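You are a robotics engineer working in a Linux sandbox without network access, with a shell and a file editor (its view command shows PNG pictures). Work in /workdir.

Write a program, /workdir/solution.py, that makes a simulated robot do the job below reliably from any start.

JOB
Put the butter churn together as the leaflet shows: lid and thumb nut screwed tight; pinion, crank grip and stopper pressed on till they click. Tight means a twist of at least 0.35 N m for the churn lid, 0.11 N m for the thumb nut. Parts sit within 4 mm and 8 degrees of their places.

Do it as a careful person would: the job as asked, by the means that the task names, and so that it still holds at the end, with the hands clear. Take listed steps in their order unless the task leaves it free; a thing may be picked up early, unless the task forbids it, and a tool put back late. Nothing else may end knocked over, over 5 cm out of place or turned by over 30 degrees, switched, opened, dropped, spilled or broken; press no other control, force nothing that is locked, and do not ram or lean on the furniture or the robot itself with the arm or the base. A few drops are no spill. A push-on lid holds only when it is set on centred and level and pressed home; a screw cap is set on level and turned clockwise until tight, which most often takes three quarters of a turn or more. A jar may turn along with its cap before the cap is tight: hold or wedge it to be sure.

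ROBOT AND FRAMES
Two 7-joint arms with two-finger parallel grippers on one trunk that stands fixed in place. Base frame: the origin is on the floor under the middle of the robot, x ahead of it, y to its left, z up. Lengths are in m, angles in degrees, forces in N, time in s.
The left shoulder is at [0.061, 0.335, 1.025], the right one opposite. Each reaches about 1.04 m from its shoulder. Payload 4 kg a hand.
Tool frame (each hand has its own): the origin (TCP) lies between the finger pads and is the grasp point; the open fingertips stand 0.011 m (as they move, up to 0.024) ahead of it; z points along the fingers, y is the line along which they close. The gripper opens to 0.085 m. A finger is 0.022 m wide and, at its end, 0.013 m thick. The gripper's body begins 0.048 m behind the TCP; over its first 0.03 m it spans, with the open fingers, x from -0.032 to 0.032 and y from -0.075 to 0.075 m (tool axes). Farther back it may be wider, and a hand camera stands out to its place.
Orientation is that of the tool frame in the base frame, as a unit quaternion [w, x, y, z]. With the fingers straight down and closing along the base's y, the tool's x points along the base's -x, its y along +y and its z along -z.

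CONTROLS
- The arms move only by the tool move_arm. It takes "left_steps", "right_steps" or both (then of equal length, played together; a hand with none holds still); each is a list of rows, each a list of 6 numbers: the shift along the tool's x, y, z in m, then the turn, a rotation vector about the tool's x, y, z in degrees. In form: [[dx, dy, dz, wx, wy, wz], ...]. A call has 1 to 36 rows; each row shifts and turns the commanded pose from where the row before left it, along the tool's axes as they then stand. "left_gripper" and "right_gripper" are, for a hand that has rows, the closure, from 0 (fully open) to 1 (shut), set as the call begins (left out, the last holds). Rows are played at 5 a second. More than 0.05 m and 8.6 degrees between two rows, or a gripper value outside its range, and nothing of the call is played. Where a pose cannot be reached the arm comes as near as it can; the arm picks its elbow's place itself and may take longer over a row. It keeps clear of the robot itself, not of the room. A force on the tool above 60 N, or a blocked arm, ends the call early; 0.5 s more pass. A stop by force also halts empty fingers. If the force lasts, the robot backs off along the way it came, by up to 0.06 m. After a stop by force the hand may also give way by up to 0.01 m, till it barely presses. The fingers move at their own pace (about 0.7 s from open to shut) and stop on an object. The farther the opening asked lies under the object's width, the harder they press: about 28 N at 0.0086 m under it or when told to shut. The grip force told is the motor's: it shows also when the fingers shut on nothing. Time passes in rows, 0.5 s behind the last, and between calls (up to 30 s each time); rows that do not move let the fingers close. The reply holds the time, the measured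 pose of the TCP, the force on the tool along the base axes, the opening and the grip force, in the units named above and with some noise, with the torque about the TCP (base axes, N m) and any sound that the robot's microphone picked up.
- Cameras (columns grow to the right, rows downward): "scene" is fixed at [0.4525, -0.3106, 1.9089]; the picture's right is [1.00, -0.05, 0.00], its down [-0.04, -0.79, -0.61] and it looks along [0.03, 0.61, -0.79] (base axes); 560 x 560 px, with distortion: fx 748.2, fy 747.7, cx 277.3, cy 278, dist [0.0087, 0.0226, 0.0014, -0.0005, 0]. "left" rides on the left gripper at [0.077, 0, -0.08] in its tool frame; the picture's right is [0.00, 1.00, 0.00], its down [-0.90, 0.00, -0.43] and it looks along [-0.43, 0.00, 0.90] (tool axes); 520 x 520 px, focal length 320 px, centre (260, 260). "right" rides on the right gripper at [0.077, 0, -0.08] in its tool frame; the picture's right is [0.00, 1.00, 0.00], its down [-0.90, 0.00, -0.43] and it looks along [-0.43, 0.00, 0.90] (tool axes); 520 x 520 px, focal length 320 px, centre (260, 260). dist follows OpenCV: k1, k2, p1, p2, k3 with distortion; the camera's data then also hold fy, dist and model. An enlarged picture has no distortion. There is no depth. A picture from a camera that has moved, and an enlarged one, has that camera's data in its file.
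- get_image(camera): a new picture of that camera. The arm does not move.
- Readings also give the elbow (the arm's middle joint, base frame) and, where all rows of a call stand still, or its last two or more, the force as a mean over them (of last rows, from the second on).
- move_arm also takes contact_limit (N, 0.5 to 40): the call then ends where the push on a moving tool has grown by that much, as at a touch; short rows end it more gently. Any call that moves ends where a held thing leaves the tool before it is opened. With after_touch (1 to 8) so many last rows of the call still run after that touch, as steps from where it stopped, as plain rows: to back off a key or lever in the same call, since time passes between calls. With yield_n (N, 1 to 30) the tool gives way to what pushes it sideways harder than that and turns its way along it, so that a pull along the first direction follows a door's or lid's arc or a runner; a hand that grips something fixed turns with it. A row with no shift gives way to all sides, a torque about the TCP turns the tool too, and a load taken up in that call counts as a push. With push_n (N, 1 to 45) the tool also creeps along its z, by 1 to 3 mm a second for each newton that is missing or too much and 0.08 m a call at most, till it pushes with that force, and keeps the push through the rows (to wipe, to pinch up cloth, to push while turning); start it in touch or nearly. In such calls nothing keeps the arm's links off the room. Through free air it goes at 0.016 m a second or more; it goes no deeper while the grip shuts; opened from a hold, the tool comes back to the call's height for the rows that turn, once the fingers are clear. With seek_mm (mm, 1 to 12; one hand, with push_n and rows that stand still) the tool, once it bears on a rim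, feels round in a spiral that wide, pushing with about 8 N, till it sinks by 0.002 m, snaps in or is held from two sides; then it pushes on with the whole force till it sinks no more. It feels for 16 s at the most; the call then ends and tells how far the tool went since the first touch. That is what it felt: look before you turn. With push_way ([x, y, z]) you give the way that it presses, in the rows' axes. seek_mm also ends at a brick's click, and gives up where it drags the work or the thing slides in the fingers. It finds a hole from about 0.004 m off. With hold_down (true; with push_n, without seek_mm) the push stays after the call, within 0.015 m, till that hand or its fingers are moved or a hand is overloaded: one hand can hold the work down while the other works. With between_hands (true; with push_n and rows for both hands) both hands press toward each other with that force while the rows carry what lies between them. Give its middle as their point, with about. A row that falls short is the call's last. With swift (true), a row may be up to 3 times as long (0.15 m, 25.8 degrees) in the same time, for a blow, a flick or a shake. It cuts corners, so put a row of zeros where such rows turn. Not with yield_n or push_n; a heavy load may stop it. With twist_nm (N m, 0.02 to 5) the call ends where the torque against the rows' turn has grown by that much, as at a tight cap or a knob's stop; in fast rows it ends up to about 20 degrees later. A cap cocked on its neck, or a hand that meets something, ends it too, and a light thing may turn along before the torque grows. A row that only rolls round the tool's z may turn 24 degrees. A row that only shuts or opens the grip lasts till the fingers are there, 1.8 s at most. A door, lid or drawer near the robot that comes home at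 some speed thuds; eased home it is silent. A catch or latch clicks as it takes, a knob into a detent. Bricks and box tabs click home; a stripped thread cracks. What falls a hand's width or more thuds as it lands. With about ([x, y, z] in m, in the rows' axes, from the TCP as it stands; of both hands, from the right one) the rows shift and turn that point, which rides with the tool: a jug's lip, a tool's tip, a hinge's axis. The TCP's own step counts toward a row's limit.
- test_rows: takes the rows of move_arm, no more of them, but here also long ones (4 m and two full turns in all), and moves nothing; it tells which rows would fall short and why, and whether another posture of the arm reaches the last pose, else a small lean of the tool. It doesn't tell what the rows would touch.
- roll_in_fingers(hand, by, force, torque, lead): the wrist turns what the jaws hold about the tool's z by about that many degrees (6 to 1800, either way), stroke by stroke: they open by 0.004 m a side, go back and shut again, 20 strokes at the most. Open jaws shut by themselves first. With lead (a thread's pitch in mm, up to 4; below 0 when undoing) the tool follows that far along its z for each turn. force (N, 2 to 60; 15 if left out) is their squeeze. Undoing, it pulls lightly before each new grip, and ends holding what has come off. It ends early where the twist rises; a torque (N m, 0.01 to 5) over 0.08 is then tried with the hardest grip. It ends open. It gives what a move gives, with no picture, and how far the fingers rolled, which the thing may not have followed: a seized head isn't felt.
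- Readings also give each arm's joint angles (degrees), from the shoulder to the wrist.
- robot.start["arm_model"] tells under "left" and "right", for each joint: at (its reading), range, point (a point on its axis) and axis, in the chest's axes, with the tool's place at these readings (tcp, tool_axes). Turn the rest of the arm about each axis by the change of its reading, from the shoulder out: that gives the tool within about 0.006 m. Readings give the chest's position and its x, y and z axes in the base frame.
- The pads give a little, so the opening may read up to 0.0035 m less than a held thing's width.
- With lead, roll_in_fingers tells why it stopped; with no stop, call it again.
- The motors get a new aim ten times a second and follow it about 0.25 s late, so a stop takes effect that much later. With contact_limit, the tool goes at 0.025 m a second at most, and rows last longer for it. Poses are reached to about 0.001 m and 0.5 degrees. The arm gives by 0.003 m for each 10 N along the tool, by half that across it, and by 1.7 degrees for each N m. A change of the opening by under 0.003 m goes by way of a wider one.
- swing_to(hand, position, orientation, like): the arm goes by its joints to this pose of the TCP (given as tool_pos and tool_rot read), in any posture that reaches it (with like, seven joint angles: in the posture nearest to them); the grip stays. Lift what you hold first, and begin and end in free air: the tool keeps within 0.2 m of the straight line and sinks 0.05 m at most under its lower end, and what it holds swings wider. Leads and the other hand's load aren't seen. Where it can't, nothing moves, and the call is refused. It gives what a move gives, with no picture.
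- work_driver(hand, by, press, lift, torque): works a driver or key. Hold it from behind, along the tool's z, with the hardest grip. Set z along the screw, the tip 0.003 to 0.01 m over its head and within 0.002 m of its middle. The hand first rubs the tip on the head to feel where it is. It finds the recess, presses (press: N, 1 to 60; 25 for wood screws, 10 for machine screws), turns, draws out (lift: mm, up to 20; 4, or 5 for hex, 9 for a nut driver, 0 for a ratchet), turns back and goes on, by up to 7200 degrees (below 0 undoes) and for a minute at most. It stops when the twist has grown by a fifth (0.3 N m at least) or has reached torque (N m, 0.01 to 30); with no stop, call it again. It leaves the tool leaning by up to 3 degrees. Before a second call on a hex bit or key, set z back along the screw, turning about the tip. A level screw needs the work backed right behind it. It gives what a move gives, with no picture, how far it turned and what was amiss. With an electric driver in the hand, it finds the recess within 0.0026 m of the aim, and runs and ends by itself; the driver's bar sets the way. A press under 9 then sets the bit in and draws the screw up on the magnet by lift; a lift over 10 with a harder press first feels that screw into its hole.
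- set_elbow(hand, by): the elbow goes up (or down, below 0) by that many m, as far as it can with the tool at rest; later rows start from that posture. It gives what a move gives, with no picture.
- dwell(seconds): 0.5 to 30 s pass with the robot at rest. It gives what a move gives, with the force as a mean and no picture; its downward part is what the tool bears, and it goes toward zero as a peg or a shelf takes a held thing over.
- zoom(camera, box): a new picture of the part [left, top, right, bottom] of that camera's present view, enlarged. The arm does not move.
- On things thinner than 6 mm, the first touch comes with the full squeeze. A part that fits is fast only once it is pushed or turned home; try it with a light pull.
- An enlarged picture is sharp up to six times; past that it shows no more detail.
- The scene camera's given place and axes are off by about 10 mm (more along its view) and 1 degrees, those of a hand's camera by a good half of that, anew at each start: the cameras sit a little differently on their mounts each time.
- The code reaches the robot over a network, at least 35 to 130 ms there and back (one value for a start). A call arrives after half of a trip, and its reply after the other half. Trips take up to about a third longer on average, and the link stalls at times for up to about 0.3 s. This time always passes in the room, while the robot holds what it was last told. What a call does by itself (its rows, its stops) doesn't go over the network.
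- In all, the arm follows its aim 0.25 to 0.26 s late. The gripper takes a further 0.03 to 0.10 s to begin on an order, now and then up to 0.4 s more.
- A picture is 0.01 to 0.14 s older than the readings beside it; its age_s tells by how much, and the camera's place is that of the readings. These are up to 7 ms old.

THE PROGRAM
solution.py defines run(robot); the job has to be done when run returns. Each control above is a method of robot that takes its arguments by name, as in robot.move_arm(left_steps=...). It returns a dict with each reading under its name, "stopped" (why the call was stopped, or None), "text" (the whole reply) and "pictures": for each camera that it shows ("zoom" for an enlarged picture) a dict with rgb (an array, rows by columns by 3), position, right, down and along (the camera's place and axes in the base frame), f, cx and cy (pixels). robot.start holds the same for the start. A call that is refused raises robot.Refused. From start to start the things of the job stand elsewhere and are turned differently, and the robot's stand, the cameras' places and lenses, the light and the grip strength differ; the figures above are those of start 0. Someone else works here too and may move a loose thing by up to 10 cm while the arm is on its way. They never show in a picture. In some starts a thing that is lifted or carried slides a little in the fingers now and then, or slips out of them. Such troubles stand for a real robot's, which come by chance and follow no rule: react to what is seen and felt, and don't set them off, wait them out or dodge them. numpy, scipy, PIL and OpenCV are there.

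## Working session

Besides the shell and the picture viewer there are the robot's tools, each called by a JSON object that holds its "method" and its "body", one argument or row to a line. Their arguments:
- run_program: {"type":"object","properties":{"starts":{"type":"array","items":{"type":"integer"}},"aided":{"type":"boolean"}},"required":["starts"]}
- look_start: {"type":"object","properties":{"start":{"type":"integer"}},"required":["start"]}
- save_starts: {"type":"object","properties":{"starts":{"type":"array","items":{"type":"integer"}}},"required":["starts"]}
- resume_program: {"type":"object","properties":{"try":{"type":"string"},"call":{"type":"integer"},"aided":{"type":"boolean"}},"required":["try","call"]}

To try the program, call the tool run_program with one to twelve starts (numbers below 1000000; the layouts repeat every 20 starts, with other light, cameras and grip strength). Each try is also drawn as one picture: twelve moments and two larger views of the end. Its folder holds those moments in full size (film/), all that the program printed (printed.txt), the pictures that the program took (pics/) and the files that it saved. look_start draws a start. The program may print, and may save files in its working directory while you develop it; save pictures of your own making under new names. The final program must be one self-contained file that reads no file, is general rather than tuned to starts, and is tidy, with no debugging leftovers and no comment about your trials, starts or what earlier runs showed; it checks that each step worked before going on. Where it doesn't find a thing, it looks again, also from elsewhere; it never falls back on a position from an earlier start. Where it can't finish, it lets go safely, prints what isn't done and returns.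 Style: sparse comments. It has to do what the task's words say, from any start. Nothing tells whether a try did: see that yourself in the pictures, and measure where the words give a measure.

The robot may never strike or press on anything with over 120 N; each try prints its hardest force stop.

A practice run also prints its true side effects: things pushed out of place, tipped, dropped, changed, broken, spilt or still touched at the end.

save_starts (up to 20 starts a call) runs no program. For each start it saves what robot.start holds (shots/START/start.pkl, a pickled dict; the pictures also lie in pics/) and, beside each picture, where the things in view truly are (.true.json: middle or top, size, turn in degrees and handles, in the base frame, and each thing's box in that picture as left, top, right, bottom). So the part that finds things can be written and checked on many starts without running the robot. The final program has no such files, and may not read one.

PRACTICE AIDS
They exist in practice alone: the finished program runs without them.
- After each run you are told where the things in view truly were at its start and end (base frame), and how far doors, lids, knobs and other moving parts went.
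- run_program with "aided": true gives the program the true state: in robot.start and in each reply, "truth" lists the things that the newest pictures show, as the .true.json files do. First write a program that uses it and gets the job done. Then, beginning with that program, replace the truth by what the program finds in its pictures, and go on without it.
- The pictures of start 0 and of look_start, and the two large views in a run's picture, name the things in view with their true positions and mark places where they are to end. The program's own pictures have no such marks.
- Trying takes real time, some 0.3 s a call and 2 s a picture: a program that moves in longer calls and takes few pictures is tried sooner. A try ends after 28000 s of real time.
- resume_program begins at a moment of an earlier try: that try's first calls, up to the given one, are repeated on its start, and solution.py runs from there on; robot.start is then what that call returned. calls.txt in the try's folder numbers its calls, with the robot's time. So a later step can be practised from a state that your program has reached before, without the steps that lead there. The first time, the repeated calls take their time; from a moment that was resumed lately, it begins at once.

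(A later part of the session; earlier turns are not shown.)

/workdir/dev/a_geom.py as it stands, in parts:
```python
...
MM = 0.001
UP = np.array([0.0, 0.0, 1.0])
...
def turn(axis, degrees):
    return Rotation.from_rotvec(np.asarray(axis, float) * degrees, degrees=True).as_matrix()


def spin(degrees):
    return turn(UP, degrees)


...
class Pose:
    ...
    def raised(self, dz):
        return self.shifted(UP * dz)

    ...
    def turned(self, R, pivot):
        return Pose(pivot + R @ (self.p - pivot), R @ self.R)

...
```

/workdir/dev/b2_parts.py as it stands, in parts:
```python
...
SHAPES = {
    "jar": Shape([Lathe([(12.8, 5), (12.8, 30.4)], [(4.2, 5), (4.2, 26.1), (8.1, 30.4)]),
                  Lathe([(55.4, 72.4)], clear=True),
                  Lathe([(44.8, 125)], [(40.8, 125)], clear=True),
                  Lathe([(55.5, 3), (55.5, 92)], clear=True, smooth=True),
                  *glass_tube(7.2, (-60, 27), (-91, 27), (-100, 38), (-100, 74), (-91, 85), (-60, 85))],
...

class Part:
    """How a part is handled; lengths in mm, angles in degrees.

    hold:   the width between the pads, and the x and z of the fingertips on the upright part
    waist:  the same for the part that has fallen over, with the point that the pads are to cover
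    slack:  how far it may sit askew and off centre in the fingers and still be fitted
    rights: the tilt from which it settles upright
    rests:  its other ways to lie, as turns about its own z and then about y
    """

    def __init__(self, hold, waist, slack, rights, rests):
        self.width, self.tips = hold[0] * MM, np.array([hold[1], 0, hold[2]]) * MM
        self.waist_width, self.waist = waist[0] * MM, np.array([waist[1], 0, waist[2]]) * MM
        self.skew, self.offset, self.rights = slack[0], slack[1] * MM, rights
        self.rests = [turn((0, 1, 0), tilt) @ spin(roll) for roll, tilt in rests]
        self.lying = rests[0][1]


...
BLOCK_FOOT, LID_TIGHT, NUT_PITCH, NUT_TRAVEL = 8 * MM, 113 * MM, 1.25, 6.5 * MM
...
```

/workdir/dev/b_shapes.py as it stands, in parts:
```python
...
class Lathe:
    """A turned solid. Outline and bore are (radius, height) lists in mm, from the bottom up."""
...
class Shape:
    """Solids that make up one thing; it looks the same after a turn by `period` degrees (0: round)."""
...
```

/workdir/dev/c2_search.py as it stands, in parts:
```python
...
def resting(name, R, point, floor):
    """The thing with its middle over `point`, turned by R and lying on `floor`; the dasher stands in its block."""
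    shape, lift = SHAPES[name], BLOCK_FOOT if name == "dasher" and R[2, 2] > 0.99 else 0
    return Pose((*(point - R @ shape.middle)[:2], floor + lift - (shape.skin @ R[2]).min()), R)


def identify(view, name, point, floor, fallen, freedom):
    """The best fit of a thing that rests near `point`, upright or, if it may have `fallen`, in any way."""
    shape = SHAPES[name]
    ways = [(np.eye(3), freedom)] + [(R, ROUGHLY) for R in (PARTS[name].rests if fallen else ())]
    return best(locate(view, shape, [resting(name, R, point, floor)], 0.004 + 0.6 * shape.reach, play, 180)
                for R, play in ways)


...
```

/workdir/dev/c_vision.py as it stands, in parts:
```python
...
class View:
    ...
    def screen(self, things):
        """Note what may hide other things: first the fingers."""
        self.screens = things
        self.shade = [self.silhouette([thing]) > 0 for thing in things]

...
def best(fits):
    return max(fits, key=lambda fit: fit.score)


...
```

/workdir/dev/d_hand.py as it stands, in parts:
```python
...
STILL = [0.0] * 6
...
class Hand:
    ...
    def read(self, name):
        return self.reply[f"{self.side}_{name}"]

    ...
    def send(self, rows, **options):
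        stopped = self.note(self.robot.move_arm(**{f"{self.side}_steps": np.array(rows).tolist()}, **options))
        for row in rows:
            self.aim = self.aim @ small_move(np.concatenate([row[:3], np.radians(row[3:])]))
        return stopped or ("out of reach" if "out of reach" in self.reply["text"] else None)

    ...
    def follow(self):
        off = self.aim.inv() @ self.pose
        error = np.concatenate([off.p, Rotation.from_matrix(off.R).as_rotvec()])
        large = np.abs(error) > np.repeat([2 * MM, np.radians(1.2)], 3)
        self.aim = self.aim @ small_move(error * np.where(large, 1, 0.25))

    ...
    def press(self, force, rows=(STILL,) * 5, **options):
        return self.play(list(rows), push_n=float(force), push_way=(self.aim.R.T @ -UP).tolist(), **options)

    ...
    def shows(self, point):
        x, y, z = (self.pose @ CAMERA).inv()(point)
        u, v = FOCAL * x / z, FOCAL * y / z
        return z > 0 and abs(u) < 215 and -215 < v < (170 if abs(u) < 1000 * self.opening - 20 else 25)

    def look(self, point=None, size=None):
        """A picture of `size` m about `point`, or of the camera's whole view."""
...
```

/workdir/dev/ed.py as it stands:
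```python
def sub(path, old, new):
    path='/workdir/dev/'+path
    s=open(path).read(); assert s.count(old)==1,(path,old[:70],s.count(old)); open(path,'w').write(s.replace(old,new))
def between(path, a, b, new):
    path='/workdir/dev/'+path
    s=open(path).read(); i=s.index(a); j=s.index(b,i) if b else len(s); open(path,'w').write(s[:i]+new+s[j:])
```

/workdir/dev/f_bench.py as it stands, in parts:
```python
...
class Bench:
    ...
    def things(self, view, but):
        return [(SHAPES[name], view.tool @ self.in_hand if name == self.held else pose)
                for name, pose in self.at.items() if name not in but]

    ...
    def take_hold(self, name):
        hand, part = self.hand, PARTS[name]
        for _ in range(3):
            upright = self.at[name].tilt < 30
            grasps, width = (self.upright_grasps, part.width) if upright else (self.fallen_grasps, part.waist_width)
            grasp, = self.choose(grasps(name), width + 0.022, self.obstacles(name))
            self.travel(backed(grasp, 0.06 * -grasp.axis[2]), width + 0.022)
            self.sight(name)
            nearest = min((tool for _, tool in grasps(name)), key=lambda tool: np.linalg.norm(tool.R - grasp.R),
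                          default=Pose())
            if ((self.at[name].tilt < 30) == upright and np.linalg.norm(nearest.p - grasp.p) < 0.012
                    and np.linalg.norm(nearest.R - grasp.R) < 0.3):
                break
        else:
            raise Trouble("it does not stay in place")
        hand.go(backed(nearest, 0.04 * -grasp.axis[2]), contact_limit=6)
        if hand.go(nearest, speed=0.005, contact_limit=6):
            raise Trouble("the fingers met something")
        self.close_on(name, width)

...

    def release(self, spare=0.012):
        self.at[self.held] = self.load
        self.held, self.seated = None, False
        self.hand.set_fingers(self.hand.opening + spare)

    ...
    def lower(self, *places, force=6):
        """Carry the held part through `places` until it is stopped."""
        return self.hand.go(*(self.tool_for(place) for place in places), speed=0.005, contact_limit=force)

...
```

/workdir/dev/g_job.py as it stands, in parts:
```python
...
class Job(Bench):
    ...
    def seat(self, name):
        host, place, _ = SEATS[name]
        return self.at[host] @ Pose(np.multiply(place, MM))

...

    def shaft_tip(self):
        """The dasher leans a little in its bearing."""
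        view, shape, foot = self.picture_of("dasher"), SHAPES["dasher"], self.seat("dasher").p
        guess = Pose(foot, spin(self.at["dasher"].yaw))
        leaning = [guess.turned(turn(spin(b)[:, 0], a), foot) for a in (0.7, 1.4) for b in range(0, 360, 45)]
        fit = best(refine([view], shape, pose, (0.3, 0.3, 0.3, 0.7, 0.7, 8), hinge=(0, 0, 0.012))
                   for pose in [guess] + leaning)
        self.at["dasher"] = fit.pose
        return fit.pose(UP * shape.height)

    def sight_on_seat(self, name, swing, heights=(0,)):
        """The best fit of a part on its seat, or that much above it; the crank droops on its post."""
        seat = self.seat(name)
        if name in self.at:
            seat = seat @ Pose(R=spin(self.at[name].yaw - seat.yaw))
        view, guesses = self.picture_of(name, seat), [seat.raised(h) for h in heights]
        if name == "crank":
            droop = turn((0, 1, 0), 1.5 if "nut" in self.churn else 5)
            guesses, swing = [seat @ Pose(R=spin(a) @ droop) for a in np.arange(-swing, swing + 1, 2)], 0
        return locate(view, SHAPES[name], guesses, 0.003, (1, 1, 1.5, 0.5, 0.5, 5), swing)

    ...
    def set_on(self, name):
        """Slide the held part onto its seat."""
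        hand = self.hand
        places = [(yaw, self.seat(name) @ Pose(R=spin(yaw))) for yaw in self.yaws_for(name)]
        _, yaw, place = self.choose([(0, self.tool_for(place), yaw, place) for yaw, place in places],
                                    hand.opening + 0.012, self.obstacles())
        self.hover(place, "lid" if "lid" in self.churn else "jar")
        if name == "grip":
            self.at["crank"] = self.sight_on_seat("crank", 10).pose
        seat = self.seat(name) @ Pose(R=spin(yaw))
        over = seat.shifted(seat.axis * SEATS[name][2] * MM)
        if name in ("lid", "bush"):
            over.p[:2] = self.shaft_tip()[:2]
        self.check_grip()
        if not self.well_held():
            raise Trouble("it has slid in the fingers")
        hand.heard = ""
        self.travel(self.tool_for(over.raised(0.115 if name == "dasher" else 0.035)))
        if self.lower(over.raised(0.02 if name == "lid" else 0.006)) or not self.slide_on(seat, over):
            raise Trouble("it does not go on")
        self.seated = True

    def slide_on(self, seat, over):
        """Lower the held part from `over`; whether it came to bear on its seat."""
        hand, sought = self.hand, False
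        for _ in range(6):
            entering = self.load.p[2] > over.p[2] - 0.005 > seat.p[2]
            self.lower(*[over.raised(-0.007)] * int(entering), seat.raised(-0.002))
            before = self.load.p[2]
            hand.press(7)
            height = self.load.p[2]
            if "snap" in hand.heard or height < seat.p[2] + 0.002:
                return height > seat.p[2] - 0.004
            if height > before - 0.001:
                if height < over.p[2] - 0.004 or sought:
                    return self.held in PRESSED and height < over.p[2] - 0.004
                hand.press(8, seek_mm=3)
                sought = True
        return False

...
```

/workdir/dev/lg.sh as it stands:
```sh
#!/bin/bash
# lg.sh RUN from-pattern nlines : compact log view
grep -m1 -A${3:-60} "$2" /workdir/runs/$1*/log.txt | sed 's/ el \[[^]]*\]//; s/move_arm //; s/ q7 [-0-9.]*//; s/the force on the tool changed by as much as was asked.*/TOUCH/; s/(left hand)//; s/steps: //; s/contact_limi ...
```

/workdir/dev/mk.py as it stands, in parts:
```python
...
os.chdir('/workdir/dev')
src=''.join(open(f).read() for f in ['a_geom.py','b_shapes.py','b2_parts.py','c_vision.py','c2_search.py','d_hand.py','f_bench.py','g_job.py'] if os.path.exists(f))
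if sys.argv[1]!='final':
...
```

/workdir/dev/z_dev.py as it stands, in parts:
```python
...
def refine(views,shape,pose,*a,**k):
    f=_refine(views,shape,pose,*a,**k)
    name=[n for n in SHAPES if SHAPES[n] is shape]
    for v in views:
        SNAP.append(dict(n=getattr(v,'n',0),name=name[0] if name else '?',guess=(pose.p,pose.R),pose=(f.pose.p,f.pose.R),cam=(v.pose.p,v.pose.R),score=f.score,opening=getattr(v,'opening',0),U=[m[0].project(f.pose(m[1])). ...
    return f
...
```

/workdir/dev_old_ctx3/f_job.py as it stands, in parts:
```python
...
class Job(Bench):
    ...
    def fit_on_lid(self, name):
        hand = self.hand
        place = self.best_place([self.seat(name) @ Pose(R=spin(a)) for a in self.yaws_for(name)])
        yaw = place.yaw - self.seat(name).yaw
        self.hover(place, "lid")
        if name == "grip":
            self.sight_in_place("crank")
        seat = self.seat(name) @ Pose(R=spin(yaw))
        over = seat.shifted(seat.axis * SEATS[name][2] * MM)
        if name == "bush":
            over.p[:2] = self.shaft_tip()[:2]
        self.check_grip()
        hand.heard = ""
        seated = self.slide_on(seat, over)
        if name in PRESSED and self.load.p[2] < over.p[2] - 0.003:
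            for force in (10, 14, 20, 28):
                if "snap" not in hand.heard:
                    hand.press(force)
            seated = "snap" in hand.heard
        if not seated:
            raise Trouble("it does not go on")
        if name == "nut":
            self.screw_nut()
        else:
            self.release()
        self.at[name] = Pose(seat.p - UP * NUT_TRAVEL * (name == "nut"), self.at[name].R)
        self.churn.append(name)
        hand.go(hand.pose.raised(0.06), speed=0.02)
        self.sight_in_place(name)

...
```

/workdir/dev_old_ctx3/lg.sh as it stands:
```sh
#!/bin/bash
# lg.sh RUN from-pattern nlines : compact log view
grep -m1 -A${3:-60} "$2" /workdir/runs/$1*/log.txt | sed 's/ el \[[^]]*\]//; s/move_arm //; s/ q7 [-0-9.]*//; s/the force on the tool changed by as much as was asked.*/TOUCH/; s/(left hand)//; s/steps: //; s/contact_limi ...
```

```bash
cd /workdir; dev/lg.sh 023 "#1 " 60 420
```

```text
#1 t2.6 {10, gripper: 1.0} (450.2,369.1,860.2 yaw 0.1 tilt 0.1) F [-0.2, -0.7, -0.2] Tz -0.01 w 0.0
#2 t7.6 {25, cl: 4} (450.1,370.5,764.0 yaw 0.1 tilt 0.1) F [-0.5, 0.8, 0.6] Tz -0.02 w 0.0 stopped in row 22 : TOUCH
#3 t9.1 {5, push_n: 20.0} (450.1,370.6,763.9 yaw 0.1 tilt 0.1) F [-4.3, -0.1, 20.7] Tz -0.06 w 0.0
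   TEXT []
#4 t10.1 {2} (450.1,370.6,763.9 yaw 0.1 tilt 0.1) F [-4.4, 0.3, 20.7] Tz -0.05 w 0.0
   TEXT []
#5 t11.1 {2} (450.1,370.6,763.9 yaw 0.1 tilt 0.1) F [-4.9, -0.3, 21.6] Tz -0.04 w 0.0
   TEXT []
#6 t12.2 {3} (450.1,370.6,763.9 yaw 0.1 tilt 0.0) F [-3.8, 0.0, 14.3] Tz -0.05 w 0.0
   TEXT []
#7 t13.2 {2} (450.1,370.6,763.9 yaw 0.1 tilt 0.0) F [-3.2, 0.2, 14.1] Tz -0.05 w 0.0
   TEXT []
#8 t14.3 {3} (450.1,370.6,763.9 yaw 0.1 tilt 0.0) F [-2.4, 0.4, 12.4] Tz -0.05 w 0.0
   TEXT []
#9 t15.5 {3} (449.5,370.3,779.4 yaw 0.1 tilt 0.1) F [0.5, 0.0, 0.5] Tz -0.01 w 0.0
   TEXT []
#10 t16.5 {2} (449.5,370.3,779.4 yaw 0.1 tilt 0.1) F [0.1, -0.3, -0.2] Tz 0.01 w 0.0
   TEXT []
#11 t18.0 {8, cl: 4} (450.1,369.9,763.7 yaw 0.1 tilt 0.1) F [0.6, -0.6, 1.1] Tz -0.02 w 0.0 stopped in row 5 : TOUCH
   TEXT ["stopped in row 5 : TOUCH
#12 t19.6 {5, push_n: 20.0} (450.1,369.9,763.6 yaw 0.1 tilt 0.1) F [-3.7, 0.3, 19.2] Tz 0.04 w 0.0
   TEXT []
#13 t21.3 {2, gripper: 0.8} (450.3,369.8,764.0 yaw 0.1 tilt 0.1) F [0.8, -0.4, 0.3] Tz -0.02 w 0.0167
   TEXT []
#14 t22.4 {3} (450.4,370.2,775.8 yaw 0.1 tilt 0.1) F [-0.1, 0.7, 0.7] Tz 0.03 w 0.0167
   TEXT []
#15 t23.4 {2} (450.3,370.2,775.7 yaw 0.1 tilt 0.1) F [-0.9, 0.6, 0.2] Tz 0.01 w 0.0167
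   TEXT []
#16 t24.9 {8, cl: 4} (450.0,369.9,764.2 yaw 0.0 tilt 0.1) F [-0.7, 0.5, 0.4] Tz -0.01 w 0.0167 stopped in row 4 : TOUCH
   TEXT ["stopped in row 4 : TOUCH
#17 t26.4 {5, push_n: 20.0} (450.0,369.9,764.1 yaw 0.1 tilt 0.0) F [-4.4, 0.4, 19.2] Tz -0.05 w 0.0167
   TEXT []
#18 t28.0 {5, push_n: 1.0} (450.0,369.9,764.2 yaw 0.1 tilt 0.1) F [-0.1, 0.6, 0.1] Tz 0.01 w 0.0167
   TEXT []
#19 t29.1 {3} (450.4,369.9,783.6 yaw 0.1 tilt 0.1) F [0.4, -0.2, -0.5] Tz 0.01 w 0.0167
   TEXT []
#20 t30.1 {2} (450.3,370.0,783.6 yaw 0.1 tilt 0.1) F [0.5, -0.5, 0.4] Tz 0.04 w 0.0167
   TEXT []
```

```bash
cd /workdir; cat dev/ed.py
python3 - <<'E'
exec(open('/workdir/dev/ed.py').read())
sub('c2_search.py','''    shape, lift = SHAPES[name], BLOCK_FOOT if name == "dasher" and R[2, 2] > 0.99 else 0
    return Pose((*(point - R @ shape.middle)[:2], floor + lift - (shape.skin @ R[2]).min()), R)''',
'''    shape = SHAPES[name]
    lift = BLOCK_FOOT * (name == "dasher") if R[2, 2] > 0.999 else -(shape.skin @ R[2]).min()
    return Pose((*(point - R @ shape.middle)[:2], floor + lift), R)''')
sub('d_hand.py','''            for _ in range(3):
                if not stopped and not options and np.linalg.norm(self.aim.p - self.pose.p) > 2 * MM:
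                    stopped = self.send([STILL] * 2)
            self.follow()''','''            before = self.aim.p
            while not (stopped or options) and min(np.linalg.norm(self.pose.p - self.aim.p) - 2 * MM,
                                                   np.linalg.norm(self.pose.p - before) - 0.5 * MM) > 0:
                before = self.pose.p
                stopped = self.send([STILL] * 2)
            self.follow()''')
sub('f_bench.py','''    def release(self, spare=0.012):
''','''    def release(self, spare=0.012):
        if self.hand.read("ft_force")[2] > 3:
            self.hand.press(1)
''')
sub('b2_parts.py','''}


class Part:''','''}
SHAFT_END = Shape([Lathe([(3.9, 140), (3.9, 160.7)], smooth=True), Lathe([(3.9, 160.7), (2.7, 162)])])


class Part:''')
between('g_job.py','    def shaft_tip(self):','    def sight_on_seat','''    def shaft_tip(self, shape):
        """The dasher leans a little in its bearing; `shape` is as much of it as shows."""
        guess = Pose(self.seat("dasher").p, spin(self.at["dasher"].yaw))
        view = self.hand.look(guess(shape.middle), 2 * shape.reach + 0.03)
        view.screen(view.screens + self.things(view, ["dasher"]))
        leaning = [guess.turned(turn(spin(b)[:, 0], a), guess.p) for a, step in ((0.8, 45), (1.6, 24))
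                   for b in range(0, 360, step)]
        return best(refine([view], shape, pose, (0.3, 0.3, 0.3, 0.7, 0.7, 8), hinge=(0, 0, 0.012))
                    for pose in [guess] + leaning).pose(UP * shape.height)

''')
sub('g_job.py','''        if name in ("lid", "bush"):
            over.p[:2] = self.shaft_tip()[:2]
''','''        if name == "lid":
            over.p[:2] = self.shaft_tip(SHAPES["dasher"])[:2]
''')
sub('g_job.py','''        if self.lower(over.raised(0.02 if''','''        if name == "bush":
            over.p[:2] = self.shaft_tip(SHAFT_END)[:2]
        if self.lower(over.raised(0.02 if''')
sub('g_job.py','hand, sought = self.hand, False','hand, sought = self.hand, self.held == "bush"')
E
sed -n '/def shaft_tip/,/def sight_on_seat/p' dev/g_job.py; dev/mk.py e0.py
```

```text
def sub(path, old, new):
    path='/workdir/dev/'+path
    s=open(path).read(); assert s.count(old)==1,(path,old[:70],s.count(old)); open(path,'w').write(s.replace(old,new))
def between(path, a, b, new):
    path='/workdir/dev/'+path
    s=open(path).read(); i=s.index(a); j=s.index(b,i) if b else len(s); open(path,'w').write(s[:i]+new+s[j:])
    def shaft_tip(self, shape):
        """The dasher leans a little in its bearing; `shape` is as much of it as shows."""
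        guess = Pose(self.seat("dasher").p, spin(self.at["dasher"].yaw))
        view = self.hand.look(guess(shape.middle), 2 * shape.reach + 0.03)
        view.screen(view.screens + self.things(view, ["dasher"]))
        leaning = [guess.turned(turn(spin(b)[:, 0], a), guess.p) for a, step in ((0.8, 45), (1.6, 24))
                   for b in range(0, 360, step)]
        return best(refine([view], shape, pose, (0.3, 0.3, 0.3, 0.7, 0.7, 8), hinge=(0, 0, 0.012))
                    for pose in [guess] + leaning).pose(UP * shape.height)

    def sight_on_seat(self, name, swing, heights=(0,)):
```

{"method": "run_program", "body": {
  "starts": [2,4,6,10,13,17],
  "aided": true
}}

```text
start 2: the program ran to its end; ended at 945 s after 264 calls; force stops 0; side effects: none; picture: runs/024_start2/film.png
truly, at the start (base frame, m): churn jar middle [0.533, 0.497, 0.802], turned -62.0 degrees; churn dasher middle [0.475, 0.668, 0.829], turned 35.0 degrees; shaft bush middle [0.375, 0.423, 0.75], turned 69.0 degrees; drive gear middle [0.305, 0.639, 0.752], turned 49.0 degrees; churn crank middle [0.527, 0.314, 0.756], turned -18.0 degrees; churn lid middle [0.735, 0.368, 0.782], turned -18.0 degrees; pinion gear middle [0.352, 0.524, 0.75], turned 44.0 degrees; thumb nut middle [0.601, 0.357, 0.751], turned 57.0 degrees; crank grip middle [0.585, 0.256, 0.762], turned 69.0 degrees; stopper middle [0.275, 0.698, 0.754], turned 52.0 degrees; dasher block middle [0.475, 0.668, 0.754], turned 35.0 degrees
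truly, at the end (base frame, m): churn jar middle [0.539, 0.502, 0.802], turned -72.0 degrees; churn dasher middle [0.547, 0.477, 0.828], turned -1.0 degrees; shaft bush middle [0.547, 0.477, 0.883], turned 41.0 degrees; drive gear middle [0.558, 0.443, 0.906], turned -11.0 degrees; churn crank middle [0.574, 0.417, 0.934], turned -58.0 degrees; churn lid middle [0.547, 0.477, 0.896], turned -72.0 degrees; pinion gear middle [0.547, 0.477, 0.904], turned -36.0 degrees; thumb nut middle [0.558, 0.443, 0.942], turned 149.0 degrees; crank grip middle [0.59, 0.391, 0.951], turned 81.0 degrees; stopper middle [0.537, 0.509, 0.885], turned -39.0 degrees
The churn is put together.

start 4: the program ran to its end; ended at 1325 s after 459 calls; force stops 0; side effects: none; picture: runs/024_start4/film.png
truly, at the start (base frame, m): churn jar middle [0.562, 0.542, 0.802], turned -17.0 degrees; churn dasher middle [0.425, 0.644, 0.829], turned 74.0 degrees; shaft bush middle [0.358, 0.429, 0.75], turned 74.0 degrees; drive gear middle [0.299, 0.68, 0.752], turned 55.0 degrees; churn crank middle [0.561, 0.274, 0.756], turned 3.0 degrees; churn lid middle [0.681, 0.406, 0.782], turned -34.0 degrees; pinion gear middle [0.429, 0.482, 0.75], turned 82.0 degrees; thumb nut middle [0.734, 0.306, 0.751], turned 8.0 degrees; crank grip middle [0.66, 0.157, 0.762], turned 79.0 degrees; stopper middle [0.327, 0.612, 0.754], turned 32.0 degrees; dasher block middle [0.425, 0.644, 0.754], turned 74.0 degrees
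truly, at the end (base frame, m): churn jar middle [0.569, 0.547, 0.802], turned -15.0 degrees; churn dasher middle [0.595, 0.54, 0.828], turned 56.0 degrees; shaft bush middle [0.595, 0.54, 0.883], turned 59.0 degrees; drive gear middle [0.629, 0.53, 0.906], turned -28.0 degrees; churn crank middle [0.66, 0.528, 0.934], turned -4.0 degrees; churn lid middle [0.595, 0.54, 0.896], turned -16.0 degrees; pinion gear middle [0.595, 0.54, 0.904], turned 67.0 degrees; thumb nut middle [0.629, 0.53, 0.942], turned -96.0 degrees; crank grip middle [0.72, 0.071, 0.752], turned 65.0 degrees; stopper middle [0.327, 0.612, 0.754], turned 32.0 degrees; dasher block middle [0.425, 0.644, 0.754], turned 74.0 degrees
Stopped: it is nowhere to be seen. Not fitted: grip, stopper
gear@184:T it did not stay on its seat; grip@255:T the fingers missed it; grip@259:T it is not where it was; grip@288:T it is nowhere to be seen; grip@313:T it is nowhere to be seen; grip@338:T it is nowhere to be seen; grip@359:T it is nowhere to be seen; grip@385:T it is nowhere to be seen; grip@413:T it is nowhere to be seen; grip@435:T it is nowhere to be seen; grip@458:T it is nowhere to be seen

start 6: the program ran to its end; ended at 1203 s after 383 calls; force stops 0; side effects: none; picture: runs/024_start6/film.png
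truly, at the start (base frame, m): churn jar middle [0.5, 0.509, 0.802], turned -45.0 degrees; churn dasher middle [0.527, 0.688, 0.829], turned 25.0 degrees; shaft bush middle [0.421, 0.4, 0.75], turned 36.0 degrees; drive gear middle [0.394, 0.639, 0.752], turned 78.0 degrees; churn crank middle [0.58, 0.294, 0.756], turned -39.0 degrees; churn lid middle [0.708, 0.418, 0.782], turned -22.0 degrees; pinion gear middle [0.326, 0.54, 0.75], turned 72.0 degrees; thumb nut middle [0.527, 0.251, 0.751], turned 47.0 degrees; crank grip middle [0.785, 0.32, 0.762], turned 28.0 degrees; stopper middle [0.337, 0.677, 0.754], turned 66.0 degrees; dasher block middle [0.527, 0.688, 0.754], turned 25.0 degrees; churn leaflet middle [0.744, 0.755, 0.873], turned -38.0 degrees
truly, at the end (base frame, m): churn jar middle [0.502, 0.511, 0.802], turned -47.0 degrees; churn dasher middle [0.52, 0.491, 0.828], turned 1.0 degrees; shaft bush middle [0.52, 0.491, 0.883], turned 24.0 degrees; drive gear middle [0.546, 0.467, 0.906], turned 45.0 degrees; churn crank middle [0.574, 0.453, 0.934], turned -26.0 degrees; churn lid middle [0.52, 0.491, 0.896], turned -44.0 degrees; pinion gear middle [0.52, 0.491, 0.904], turned 28.0 degrees; thumb nut middle [0.546, 0.466, 0.942], turned -53.0 degrees; crank grip middle [0.601, 0.439, 0.951], turned 50.0 degrees; stopper middle [0.496, 0.515, 0.885], turned 14.0 degrees
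The churn is put together.
stopper@275:T it does not click; stopper@287:T it does not click; stopper@301:T it does not click; stopper@313:T it does not click; stopper@325:T it does not click; stopper@337:T it does not click; stopper@349:T it does not click; stopper@361:T it does not click

start 10: the program ran to its end; ended at 878 s after 263 calls; force stops 0; side effects: none; picture: runs/024_start10/film.png
truly, at the start (base frame, m): churn jar middle [0.562, 0.515, 0.802], turned -22.0 degrees; churn dasher middle [0.382, 0.588, 0.829], turned 64.0 degrees; shaft bush middle [0.425, 0.47, 0.75], turned 60.0 degrees; drive gear middle [0.287, 0.715, 0.752], turned 40.0 degrees; churn crank middle [0.471, 0.373, 0.756], turned -35.0 degrees; churn lid middle [0.687, 0.361, 0.782], turned -20.0 degrees; pinion gear middle [0.312, 0.634, 0.75], turned 38.0 degrees; thumb nut middle [0.654, 0.244, 0.751], turned 68.0 degrees; crank grip middle [0.618, 0.206, 0.762], turned 23.0 degrees; stopper middle [0.479, 0.684, 0.754], turned 15.0 degrees; churn leaflet middle [0.679, 0.695, 0.873], turned -46.0 degrees; dasher block middle [0.382, 0.588, 0.754], turned 64.0 degrees
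truly, at the end (base frame, m): churn jar middle [0.567, 0.518, 0.802], turned -25.0 degrees; churn dasher middle [0.591, 0.506, 0.828], turned 35.0 degrees; shaft bush middle [0.591, 0.506, 0.883], turned 39.0 degrees; drive gear middle [0.625, 0.492, 0.906], turned -4.0 degrees; churn crank middle [0.654, 0.487, 0.934], turned -10.0 degrees; churn lid middle [0.592, 0.506, 0.896], turned -24.0 degrees; pinion gear middle [0.591, 0.506, 0.904], turned 13.0 degrees; thumb nut middle [0.624, 0.492, 0.942], turned 23.0 degrees; crank grip middle [0.608, 0.305, 0.762], turned 40.0 degrees; stopper middle [0.479, 0.684, 0.754], turned 15.0 degrees; dasher block middle [0.382, 0.588, 0.754], turned 64.0 degrees
Stopped: the arm cannot get there. Not fitted: grip, stopper
bush@138:T the fingers missed it; bush@142:T it is not where it was; grip@259:G the arm cannot get there

start 13: the program ran to its end; ended at 1597 s after 335 calls; force stops 0; side effects: none; picture: runs/024_start13/film.png
truly, at the start (base frame, m): churn jar middle [0.535, 0.504, 0.802], turned -31.0 degrees; churn dasher middle [0.431, 0.663, 0.829], turned 17.0 degrees; shaft bush middle [0.362, 0.416, 0.75], turned 52.0 degrees; drive gear middle [0.361, 0.601, 0.752], turned 43.0 degrees; churn crank middle [0.446, 0.369, 0.756], turned -50.0 degrees; churn lid middle [0.68, 0.384, 0.782], turned -36.0 degrees; pinion gear middle [0.329, 0.521, 0.75], turned 37.0 degrees; thumb nut middle [0.603, 0.23, 0.751], turned 82.0 degrees; crank grip middle [0.783, 0.247, 0.762], turned 18.0 degrees; stopper middle [0.305, 0.657, 0.754], turned 62.0 degrees; dasher block middle [0.431, 0.663, 0.754], turned 17.0 degrees
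truly, at the end (base frame, m): churn jar middle [0.535, 0.504, 0.802], turned -31.0 degrees; churn dasher middle [0.432, 0.658, 0.829], turned 15.0 degrees; shaft bush middle [0.362, 0.416, 0.75], turned 52.0 degrees; drive gear middle [0.361, 0.601, 0.752], turned 43.0 degrees; churn crank middle [0.446, 0.369, 0.756], turned -50.0 degrees; churn lid middle [0.68, 0.384, 0.782], turned -36.0 degrees; pinion gear middle [0.329, 0.521, 0.75], turned 37.0 degrees; thumb nut middle [0.603, 0.23, 0.751], turned 82.0 degrees; crank grip middle [0.783, 0.247, 0.762], turned 18.0 degrees; stopper middle [0.305, 0.657, 0.754], turned 62.0 degrees; dasher block middle [0.431, 0.663, 0.754], turned 17.0 degrees
Stopped: it is nowhere to be seen. Not fitted: dasher, lid, bush, pinion, gear, crank, nut, grip, stopper
dasher@74:L it left the fingers; dasher@103:T it is nowhere to be seen; dasher@136:T it is nowhere to be seen; dasher@167:T it is nowhere to be seen; dasher@194:T it is nowhere to be seen; dasher@222:T it is nowhere to be seen; dasher@250:T it is nowhere to be seen; dasher@277:T it is nowhere to be seen; dasher@306:T it is nowhere to be seen; dasher@334:T it is nowhere to be seen

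start 17: the program did not end by itself; ended at 123 s after 49 calls; force stops 0; side effects: none; picture: runs/024_start17/film.png
truly, at the start (base frame, m): churn jar middle [0.579, 0.514, 0.802], turned -51.0 degrees; churn dasher middle [0.457, 0.612, 0.829], turned 77.0 degrees; shaft bush middle [0.388, 0.464, 0.75], turned 43.0 degrees; drive gear middle [0.292, 0.626, 0.752], turned 31.0 degrees; churn crank middle [0.444, 0.4, 0.756], turned -39.0 degrees; churn lid middle [0.682, 0.381, 0.782], turned -36.0 degrees; pinion gear middle [0.36, 0.656, 0.75], turned 61.0 degrees; thumb nut middle [0.659, 0.268, 0.751], turned 62.0 degrees; crank grip middle [0.701, 0.159, 0.762], turned 50.0 degrees; stopper middle [0.396, 0.722, 0.754], turned 50.0 degrees; dasher block middle [0.457, 0.612, 0.754], turned 77.0 degrees
truly, at the end (base frame, m): churn jar middle [0.579, 0.514, 0.802], turned -51.0 degrees; churn dasher middle [0.457, 0.612, 0.829], turned 77.0 degrees; shaft bush middle [0.388, 0.464, 0.75], turned 43.0 degrees; drive gear middle [0.292, 0.626, 0.752], turned 31.0 degrees; churn crank middle [0.444, 0.4, 0.756], turned -39.0 degrees; churn lid middle [0.682, 0.381, 0.782], turned -36.0 degrees; pinion gear middle [0.36, 0.656, 0.75], turned 61.0 degrees; thumb nut middle [0.659, 0.268, 0.751], turned 62.0 degrees; crank grip middle [0.701, 0.159, 0.762], turned 50.0 degrees; stopper middle [0.396, 0.722, 0.754], turned 50.0 degrees; dasher block middle [0.457, 0.612, 0.754], turned 77.0 degrees
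```

```bash
cd /workdir; tail -n 6 runs/024_start17/log.txt | cut -c1-260; cat runs/024_start17/printed.txt; tail -3 runs/024_start17/calls.txt; echo; grep -h "SURVEY" runs/024*/log.txt; echo; dev/lg.sh 024_start6 "> set_on stopper" 34 200
```

```text
 #18 t81.7 move_arm {steps: 14, gripper: 0.0} (598.8,359.6,1069.6 yaw -19.9 tilt 0.3) F [0.7, 1.0, -0.1] Tz 0.05 w 0.085 q7 -149.5 el [0.29, 0.31, 1.38]
 scan lid:0.65@677,382,t0#21 pinion:0.28@708,151,t0#23 grip:0.51@696,164,t1#23
 #25 t98.1 move_arm {steps: 23, gripper: 0.0} (619.7,399.5,1060.9 yaw -134.9 tilt 0.1) F [0.5, -0.1, 0.4] Tz -0.01 w 0.085 q7 -39.5 el [0.31, 0.37, 1.36]
 scan grip:0.54@704,164,t0#27
 #37 t114.2 move_arm {steps: 14, gripper: 0.0} (441.7,599.0,1081.6 yaw -134.9 tilt 0.1) F [-0.2, -0.8, 0.1] Tz 0.01 w 0.085 q7 -9.9 el [0.18, 0.42, 1.42]
 #38 t115.2 move_arm {steps: 2} (441.7,599.0,1081.4 yaw -134.9 tilt 0.1) F [-0.5, 0.6, -0.1] Tz 0.05 w 0.085 q7 -10.0 el [0.18, 0.43, 1.42]
47 121.4 s zoom
48 122.3 s zoom
49 123.3 s zoom

SURVEY block:2.0 jar:1.4/-1 nut:1.0 bush:1.3 gear:1.6 lid:0.7/-0 dasher:2.0 stopper:1.6 crank:1.3/1 pinion:1.9 grip:1.1
SURVEY jar:1.3/-0 block:0.8 bush:0.8 gear:0.8 nut:0.6 pinion:1.5 lid:1.5/0 crank:1.1/0 dasher:0.8 grip:0.8 stopper:1.3
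SURVEY block:3.5 jar:1.2/-0 bush:1.8 nut:1.4 gear:2.1 dasher:3.5 lid:2.2/-0 crank:1.8/0 grip:1.6 pinion:1.9 stopper:2.6
SURVEY block:1.3 bush:1.0 nut:0.4 gear:0.3 lid:1.3/1 pinion:0.6 jar:0.8/1 dasher:1.3 crank:1.0/0 grip:1.3 stopper:0.5
SURVEY block:2.6 jar:1.2/-0 stopper:1.7 gear:1.3 crank:1.5/-0 pinion:1.6 dasher:2.6 nut:1.9 lid:1.3/-1 bush:1.5 grip:1.4

> set_on stopper
 #260 t896.3 {23} (555.2,452.9,1032.1 yaw -44.3 tilt 0.8) F [-0.7, -0.1, -0.5] Tz -0.02 w 0.0207
 locate lid Fit(519.8,489.4,852.5 yaw -45.5 tilt 0.0) s=0.62
 grip stopper s=0.82 skew 0.9 (0.3,0.0,-34.2 yaw -9.6 tilt 0.9) True
 #263 t903.2 {9} (496.4,515.1,950.8 yaw -46.0 tilt 0.8) F [-0.3, 0.3, -0.5] Tz -0.02 w 0.0207
 #264 t904.9 {2} (496.3,515.1,950.7 yaw -46.0 tilt 0.8) F [0.0, -0.2, -0.3] Tz 0.0 w 0.0207
 #265 t907.9 {8, cl: 6} (497.5,512.8,920.5 yaw -46.0 tilt 0.8) F [0.5, -0.6, 0.0] Tz 0.02 w 0.0207
 > slide_on (496.7,513.0,871.2 yaw -55.5 tilt 0.0) (496.7,513.0,881.2 yaw -55.5 tilt 0.0)
  #266 t910.0 {7, cl: 6} (497.3,512.2,913.0 yaw -46.0 tilt 0.8) F [-1.0, -1.2, 0.6] Tz -0.01 w 0.0207 stopped in row 4 : TOUCH
  #267 t912.5 {5, push_n: 7.0} (497.2,511.7,907.9 yaw -46.1 tilt 0.9) F [-2.9, -1.7, -0.6] Tz 0.0 w 0.0207
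  #268 t914.5 {3, cl: 6} (497.0,511.8,905.4 yaw -45.5 tilt 0.8) F [-2.0, -3.0, 2.9] Tz 0.01 w 0.0207
  #269 t916.9 {5, push_n: 7.0} (497.1,512.0,905.3 yaw -45.5 tilt 0.7) F [-3.2, -1.9, 7.7] Tz -0.02 w 0.0207
 < slide_on True 
> fasten stopper
 #270 t919.2 {5, push_n: 7.0} (497.2,512.0,905.3 yaw -45.5 tilt 0.7) F [-3.2, -2.0, 7.6] Tz -0.01 w 0.0207
 #271 t921.5 {5, push_n: 10.0} (497.2,512.1,905.3 yaw -45.6 tilt 0.7) F [-3.5, -2.9, 10.3] Tz 0.01 w 0.0207
 #272 t923.9 {5, push_n: 14.0} (497.3,512.2,905.2 yaw -45.6 tilt 0.7) F [-4.8, -2.8, 14.8] Tz 0.0 w 0.0207
 #273 t926.2 {5, push_n: 20.0} (497.4,512.3,905.2 yaw -45.6 tilt 0.6) F [-6.3, -2.5, 19.9] Tz -0.02 w 0.0207
 #274 t928.5 {5, push_n: 1.0} (497.5,512.5,905.3 yaw -45.5 tilt 0.8) F [-1.2, -2.2, 0.1] Tz 0.0 w 0.0207
 #275 t930.3 {1, gripper: 0.615} (497.0,513.2,904.9 yaw -45.5 tilt 0.8) F [-0.4, -0.3, 0.0] Tz 0.01 w 0.0324
 TRUTH churn jar [0.502, 0.509, 0.802] -47.0 tilt 0 [0.74, 0.865]
 TRUTH stopper [0.496, 0.514, 0.885] 10.0 tilt 0 [0.871, 0.899]
! fasten Trouble('it does not click')
> fasten stopper
 #276 t933.3 {4} (497.5,512.3,949.8 yaw -45.5 tilt 0.8) F [-0.8, 0.3, -1.1] Tz -0.01 w 0.0324
 #277 t935.4 {4, gripper: 0.494} (497.0,513.4,966.9 yaw -40.1 tilt 0.2) F [0.2, -0.6, 0.0] Tz 0.01 w 0.0431
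 locate stopper Fit(495.4,514.7,872.8 yaw -55.2 tilt 0.7) s=0.89
 AT stopper (495.4,514.7,872.8 yaw -55.2 tilt 0.7) mid [0.4956 0.5146 0.8868]
 TRUTH stopper [0.496, 0.514, 0.885] 10.0 tilt 0 [0.871, 0.899]
 #279 t939.2 {3, cl: 6} (496.9,515.2,947.7 yaw -40.2 tilt 1.1) F [-0.5, 0.2, -0.3] Tz 0.01 w 0.0431
 #280 t942.5 {10, cl: 6} (496.3,514.6,908.5 yaw -39.7 tilt 0.7) F [0.8, 0.8, 0.3] Tz 0.01 w 0.0431
 #281 t944.4 {1, gripper: 1.0} (495.4,514.0,908.7 yaw -39.7 tilt 0.7) F [-1.6, -0.5, 0.3] Tz 0.03 w 0.0209 heard: snap
 #282 t946.8 {5, push_n: 7.0} (495.5,514.1,908.6 yaw -39.8 tilt 0.7) F [-4.7, -1.1, 7.5] Tz 0.01 w 0.0209
 #283 t949.2 {5, push_n: 10.0} (495.6,514.2,908.6 yaw -39.8 tilt 0.7) F [-5.4, -1.4, 11.4] Tz -0.04 w 0.0209
 #284 t951.5 {5, push_n: 14.0} (495.7,514.3,908.6 yaw -39.7 tilt 0.7) F [-5.9, -2.6, 14.2] Tz -0.03 w 0.0209
```

```bash
cd /workdir; dev/lg.sh 024_start13 "> pick dasher" 50 220; echo; dev/lg.sh 024_start10 "> fasten nut" 44 220
```

```text
> pick dasher
 #66 t143.8 {13, gripper: 0.647} (430.3,663.9,959.1 yaw 0.0 tilt 0.3) F [-0.2, 0.0, -0.5] Tz 0.0 w 0.0301
 #67 t145.5 {2} (430.3,663.9,959.1 yaw 0.0 tilt 0.3) F [-0.8, -0.5, -0.2] Tz 0.01 w 0.0301
 AT dasher (430.7,662.4,747.6 yaw 17.3 tilt 0.0) mid [0.4307 0.6624 0.8286]
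 TRUTH churn dasher [0.431, 0.663, 0.829] 17.0 tilt 0 [0.748, 0.91]
 #69 t149.4 {3, cl: 6} (431.4,661.9,942.3 yaw 0.0 tilt 0.4) F [0.6, -0.3, 0.0] Tz 0.0 w 0.0301
 #70 t153.0 {11, cl: 6} (430.6,662.1,902.3 yaw 0.0 tilt 0.2) F [0.1, 0.4, 0.3] Tz 0.01 w 0.0301
 #71 t154.8 {1, gripper: 1.0} (430.7,662.2,902.4 yaw 0.0 tilt 0.3) F [-0.1, 0.3, -0.1] Tz 0.03 w 0.0077
 #72 t157.1 {5} (430.2,662.6,932.0 yaw 0.0 tilt 0.2) F [-0.4, 0.3, -1.0] Tz 0.01 w 0.0077
 grip dasher s=0.63 skew 1.2 (2.5,0.4,-154.7 yaw 17.7 tilt 1.2) True
> set_on dasher
 #74 t160.9 {15} (486.2,599.6,999.7 yaw -6.3 tilt 0.4) F [-0.2, 0.4, -0.8] Tz -0.01 w 0.0 stopped in row 7 : the held thing left the tool; the commanded pose is now the measured one
! set_on Lost('it left the fingers')
> find dasher
 > search dasher
  #75 t163.6 {7, gripper: 0.0} (505.9,603.8,1048.5 yaw 11.9 tilt 0.2) F [-0.5, 0.7, -0.1] Tz 0.05 w 0.0854
  scan
  #78 t177.3 {29, gripper: 0.0} (439.9,600.7,1079.4 yaw -134.8 tilt 0.2) F [-0.5, -0.1, 0.5] Tz 0.0 w 0.0854
  scan dasher:0.30@430,660,t0#87
  #91 t252.5 {25, gripper: 0.0} (399.8,581.4,1079.2 yaw 0.0 tilt 0.1) F [0.0, 0.1, 0.0] Tz 0.02 w 0.0854
  scan dasher:0.31@432,659,t0#96
  #97 t281.3 {20, gripper: 0.0} (619.5,399.1,1058.7 yaw -135.0 tilt 0.3) F [0.2, 0.2, -0.4] Tz 0.0 w 0.0854
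  scan
  #102 t313.9 {23, gripper: 0.0} (600.0,360.3,1069.7 yaw -20.2 tilt 0.2) F [-0.2, -0.2, 0.4] Tz -0.02 w 0.0854
  scan
  TRUTH churn dasher [0.432, 0.658, 0.829] 15.0 tilt 4 [0.746, 0.912]
 < search [dasher] 
! find Trouble('it is nowhere to be seen')
> find dasher
 #104 t318.1 {8, gripper: 0.0} (576.5,489.3,1019.0 yaw -2.6 tilt 0.4) F [0.6, 0.9, 0.5] Tz 0.0 w 0.0854
 locate dasher Fit(554.1,489.1,746.3 yaw -11.2 tilt 0.1) s=0.09
 > search dasher
  #106 t323.6 {5, gripper: 0.0} (577.0,488.7,1048.8 yaw -2.7 tilt 0.3) F [0.0, 0.4, 0.7] Tz -0.02 w 0.0854
  scan
  #110 t347.8 {27, gripper: 0.0} (619.8,399.9,1058.0 yaw -134.8 tilt 0.1) F [0.2, 0.3, -0.5] Tz 0.02 w 0.0854
  #111 t349.6 {2} (619.7,399.9,1058.0 yaw -134.8 tilt 0.1) F [-0.4, -0.3, -0.6] Tz -0.01 w 0.0854
  scan
  #116 t386.6 {23, gripper: 0.0} (599.3,360.0,1069.8 yaw -20.1 tilt 0.1) F [-0.1, 0.6, 0.8] Tz -0.04 w 0.0854
  scan
  #118 t393.9 {23, gripper: 0.0} (438.5,599.8,1080.5 yaw -134.9 tilt 0.3) F [-0.2, 0.3, -0.1] Tz 0.01 w 0.0854
  scan dasher:0.31@431,660,t0#125
  #130 t499.2 {25, gripper: 0.0} (399.8,579.1,1080.1 yaw -0.2 tilt 0.2) F [0.1, 0.4, -0.1] Tz 0.01 w 0.0854
  scan
  TRUTH churn dasher [0.432, 0.658, 0.829] 15.0 tilt 4 [0.746, 0.912]
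 < search [dasher] 
! find Trouble('it is nowhere to be seen')
> find dasher
 #137 t546.5 {11, gripper: 0.0} (576.4,486.2,1018.4 yaw -2.6 tilt 0.3) F [-0.9, -0.4, -0.4] Tz 0.02 w 0.0854
 #138 t548.4 {2} (576.3,486.2,1018.4 yaw -2.6 tilt 0.3) F [0.0, -0.6, 0.6] Tz -0.03 w 0.0854
 locate dasher Fit(554.5,490.7,746.4 yaw 2.8 tilt 0.1) s=0.09
 > search dasher

> fasten nut
 #243 t740.0 roll_in_fingers {hand: left, by: 1800, force: 20, torque: 0.07, lead: 1.25} (622.7,493.5,969.3 yaw 22.8 tilt 0.3) F [-0.2, 0.1, -0.1] Tz 0.02 w 0.0414 fingers rolled: 1030.0 strokes: 6
 #244 t819.4 roll_in_fingers {hand: left, by: 1800, force: 20, torque: 0.07, lead: 1.25} (623.7,491.7,967.6 yaw 99.1 tilt 0.7) F [0.4, 0.2, -0.2] Tz 0.0 w 0.0414 fingers rolled: 862.0 strokes: 7 stopped: the twist at the
 #245 t824.4 {18} (624.1,490.5,968.7 yaw -134.5 tilt 0.7) F [0.9, 0.7, 0.2] Tz -0.02 w 0.0414
 #246 t826.4 {1, gripper: 1.0} (623.6,491.3,969.0 yaw -134.5 tilt 0.6) F [-2.0, 0.9, 1.1] Tz 0.0 w 0.0273
 #247 t831.5 {35, push_n: 7.0, twist_nm: 0.16} (624.2,491.4,968.9 yaw -146.6 tilt 0.8) F [-0.4, 0.2, 1.0] Tz -0.03 w 0.0273 stopped in row 9 : the torque grew by the amount asked; the commanded pose is now the measured o
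 #248 t833.2 {1, gripper: 0.538} (624.2,491.4,968.9 yaw -146.6 tilt 0.8) F [1.2, 0.1, 0.8] Tz 0.0 w 0.0398
 #249 t835.6 {5} (624.3,491.7,1029.4 yaw -146.6 tilt 0.8) F [0.6, -0.5, 0.3] Tz 0.0 w 0.0398
 locate nut Fit(625.1,491.0,932.4 yaw -37.2 tilt 0.0) s=0.84
 locate crank Fit(624.8,491.7,920.4 yaw -10.4 tilt 1.6) s=0.60
 TRUTH churn jar [0.567, 0.518, 0.802] -25.0 tilt 0 [0.74, 0.865]
 TRUTH churn crank [0.654, 0.487, 0.934] -10.0 tilt 2 [0.916, 0.951]
 TRUTH thumb nut [0.624, 0.492, 0.942] 23.0 tilt 0 [0.931, 0.953]
> pick grip
 #252 t847.7 {21, gripper: 0.435} (619.3,204.9,846.1 yaw -49.8 tilt 0.3) F [-0.9, 0.2, 0.2] Tz 0.0 w 0.0487
 #253 t849.5 {2} (619.3,204.9,846.2 yaw -49.8 tilt 0.3) F [-0.5, 0.1, 0.5] Tz 0.02 w 0.0487
 AT grip (619.2,205.1,740.6 yaw -0.0 tilt 0.0) mid [0.6192 0.2051 0.7626]
 TRUTH crank grip [0.618, 0.206, 0.762] 23.0 tilt 0 [0.74, 0.784]
 #255 t853.3 {3, cl: 6} (619.3,204.5,826.8 yaw -49.8 tilt 0.3) F [-0.6, -0.2, -0.5] Tz 0.02 w 0.0487
 #256 t856.7 {10, cl: 6} (619.7,205.2,788.0 yaw -49.9 tilt 0.3) F [0.7, 0.4, 0.5] Tz -0.02 w 0.0487
 #257 t858.6 {1, gripper: 1.0} (619.8,205.1,788.3 yaw -49.9 tilt 0.3) F [0.5, -0.2, 0.1] Tz -0.02 w 0.0258
 #258 t860.9 {5} (618.6,205.9,817.8 yaw -49.9 tilt 0.3) F [0.2, -0.3, -0.6] Tz 0.01 w 0.0258
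 grip grip s=0.63 skew 0.7 (-2.5,-0.3,-47.4 yaw 49.9 tilt 0.7) True
> set_on grip
! set_on GiveUp('the arm cannot get there')
> withdraw
 > put_down
  #260 t865.9 {8} (609.6,305.8,828.0 yaw -37.7 tilt 0.5) F [-1.3, -0.2, -0.2] Tz 0.0 w 0.0258
  #261 t869.4 {11, cl: 3} (609.2,305.0,788.4 yaw -37.7 tilt 0.9) F [-0.5, 0.0, 1.0] Tz 0.01 w 0.0258 stopped in row 11 : TOUCH
  #262 t871.1 {1, gripper: 0.461} (609.2,305.0,788.3 yaw -37.7 tilt 0.9) F [0.0, -0.3, 0.5] Tz 0.02 w 0.0463
 #263 t877.9 {27} (331.2,419.4,1099.7 yaw -0.0 tilt 0.2) F [0.0, 0.2, -0.2] Tz -0.02 w 0.0463
EVENTS bush@138:T the fingers missed it bush@142:T it is not where it was grip@259:G the arm cannot get there
```

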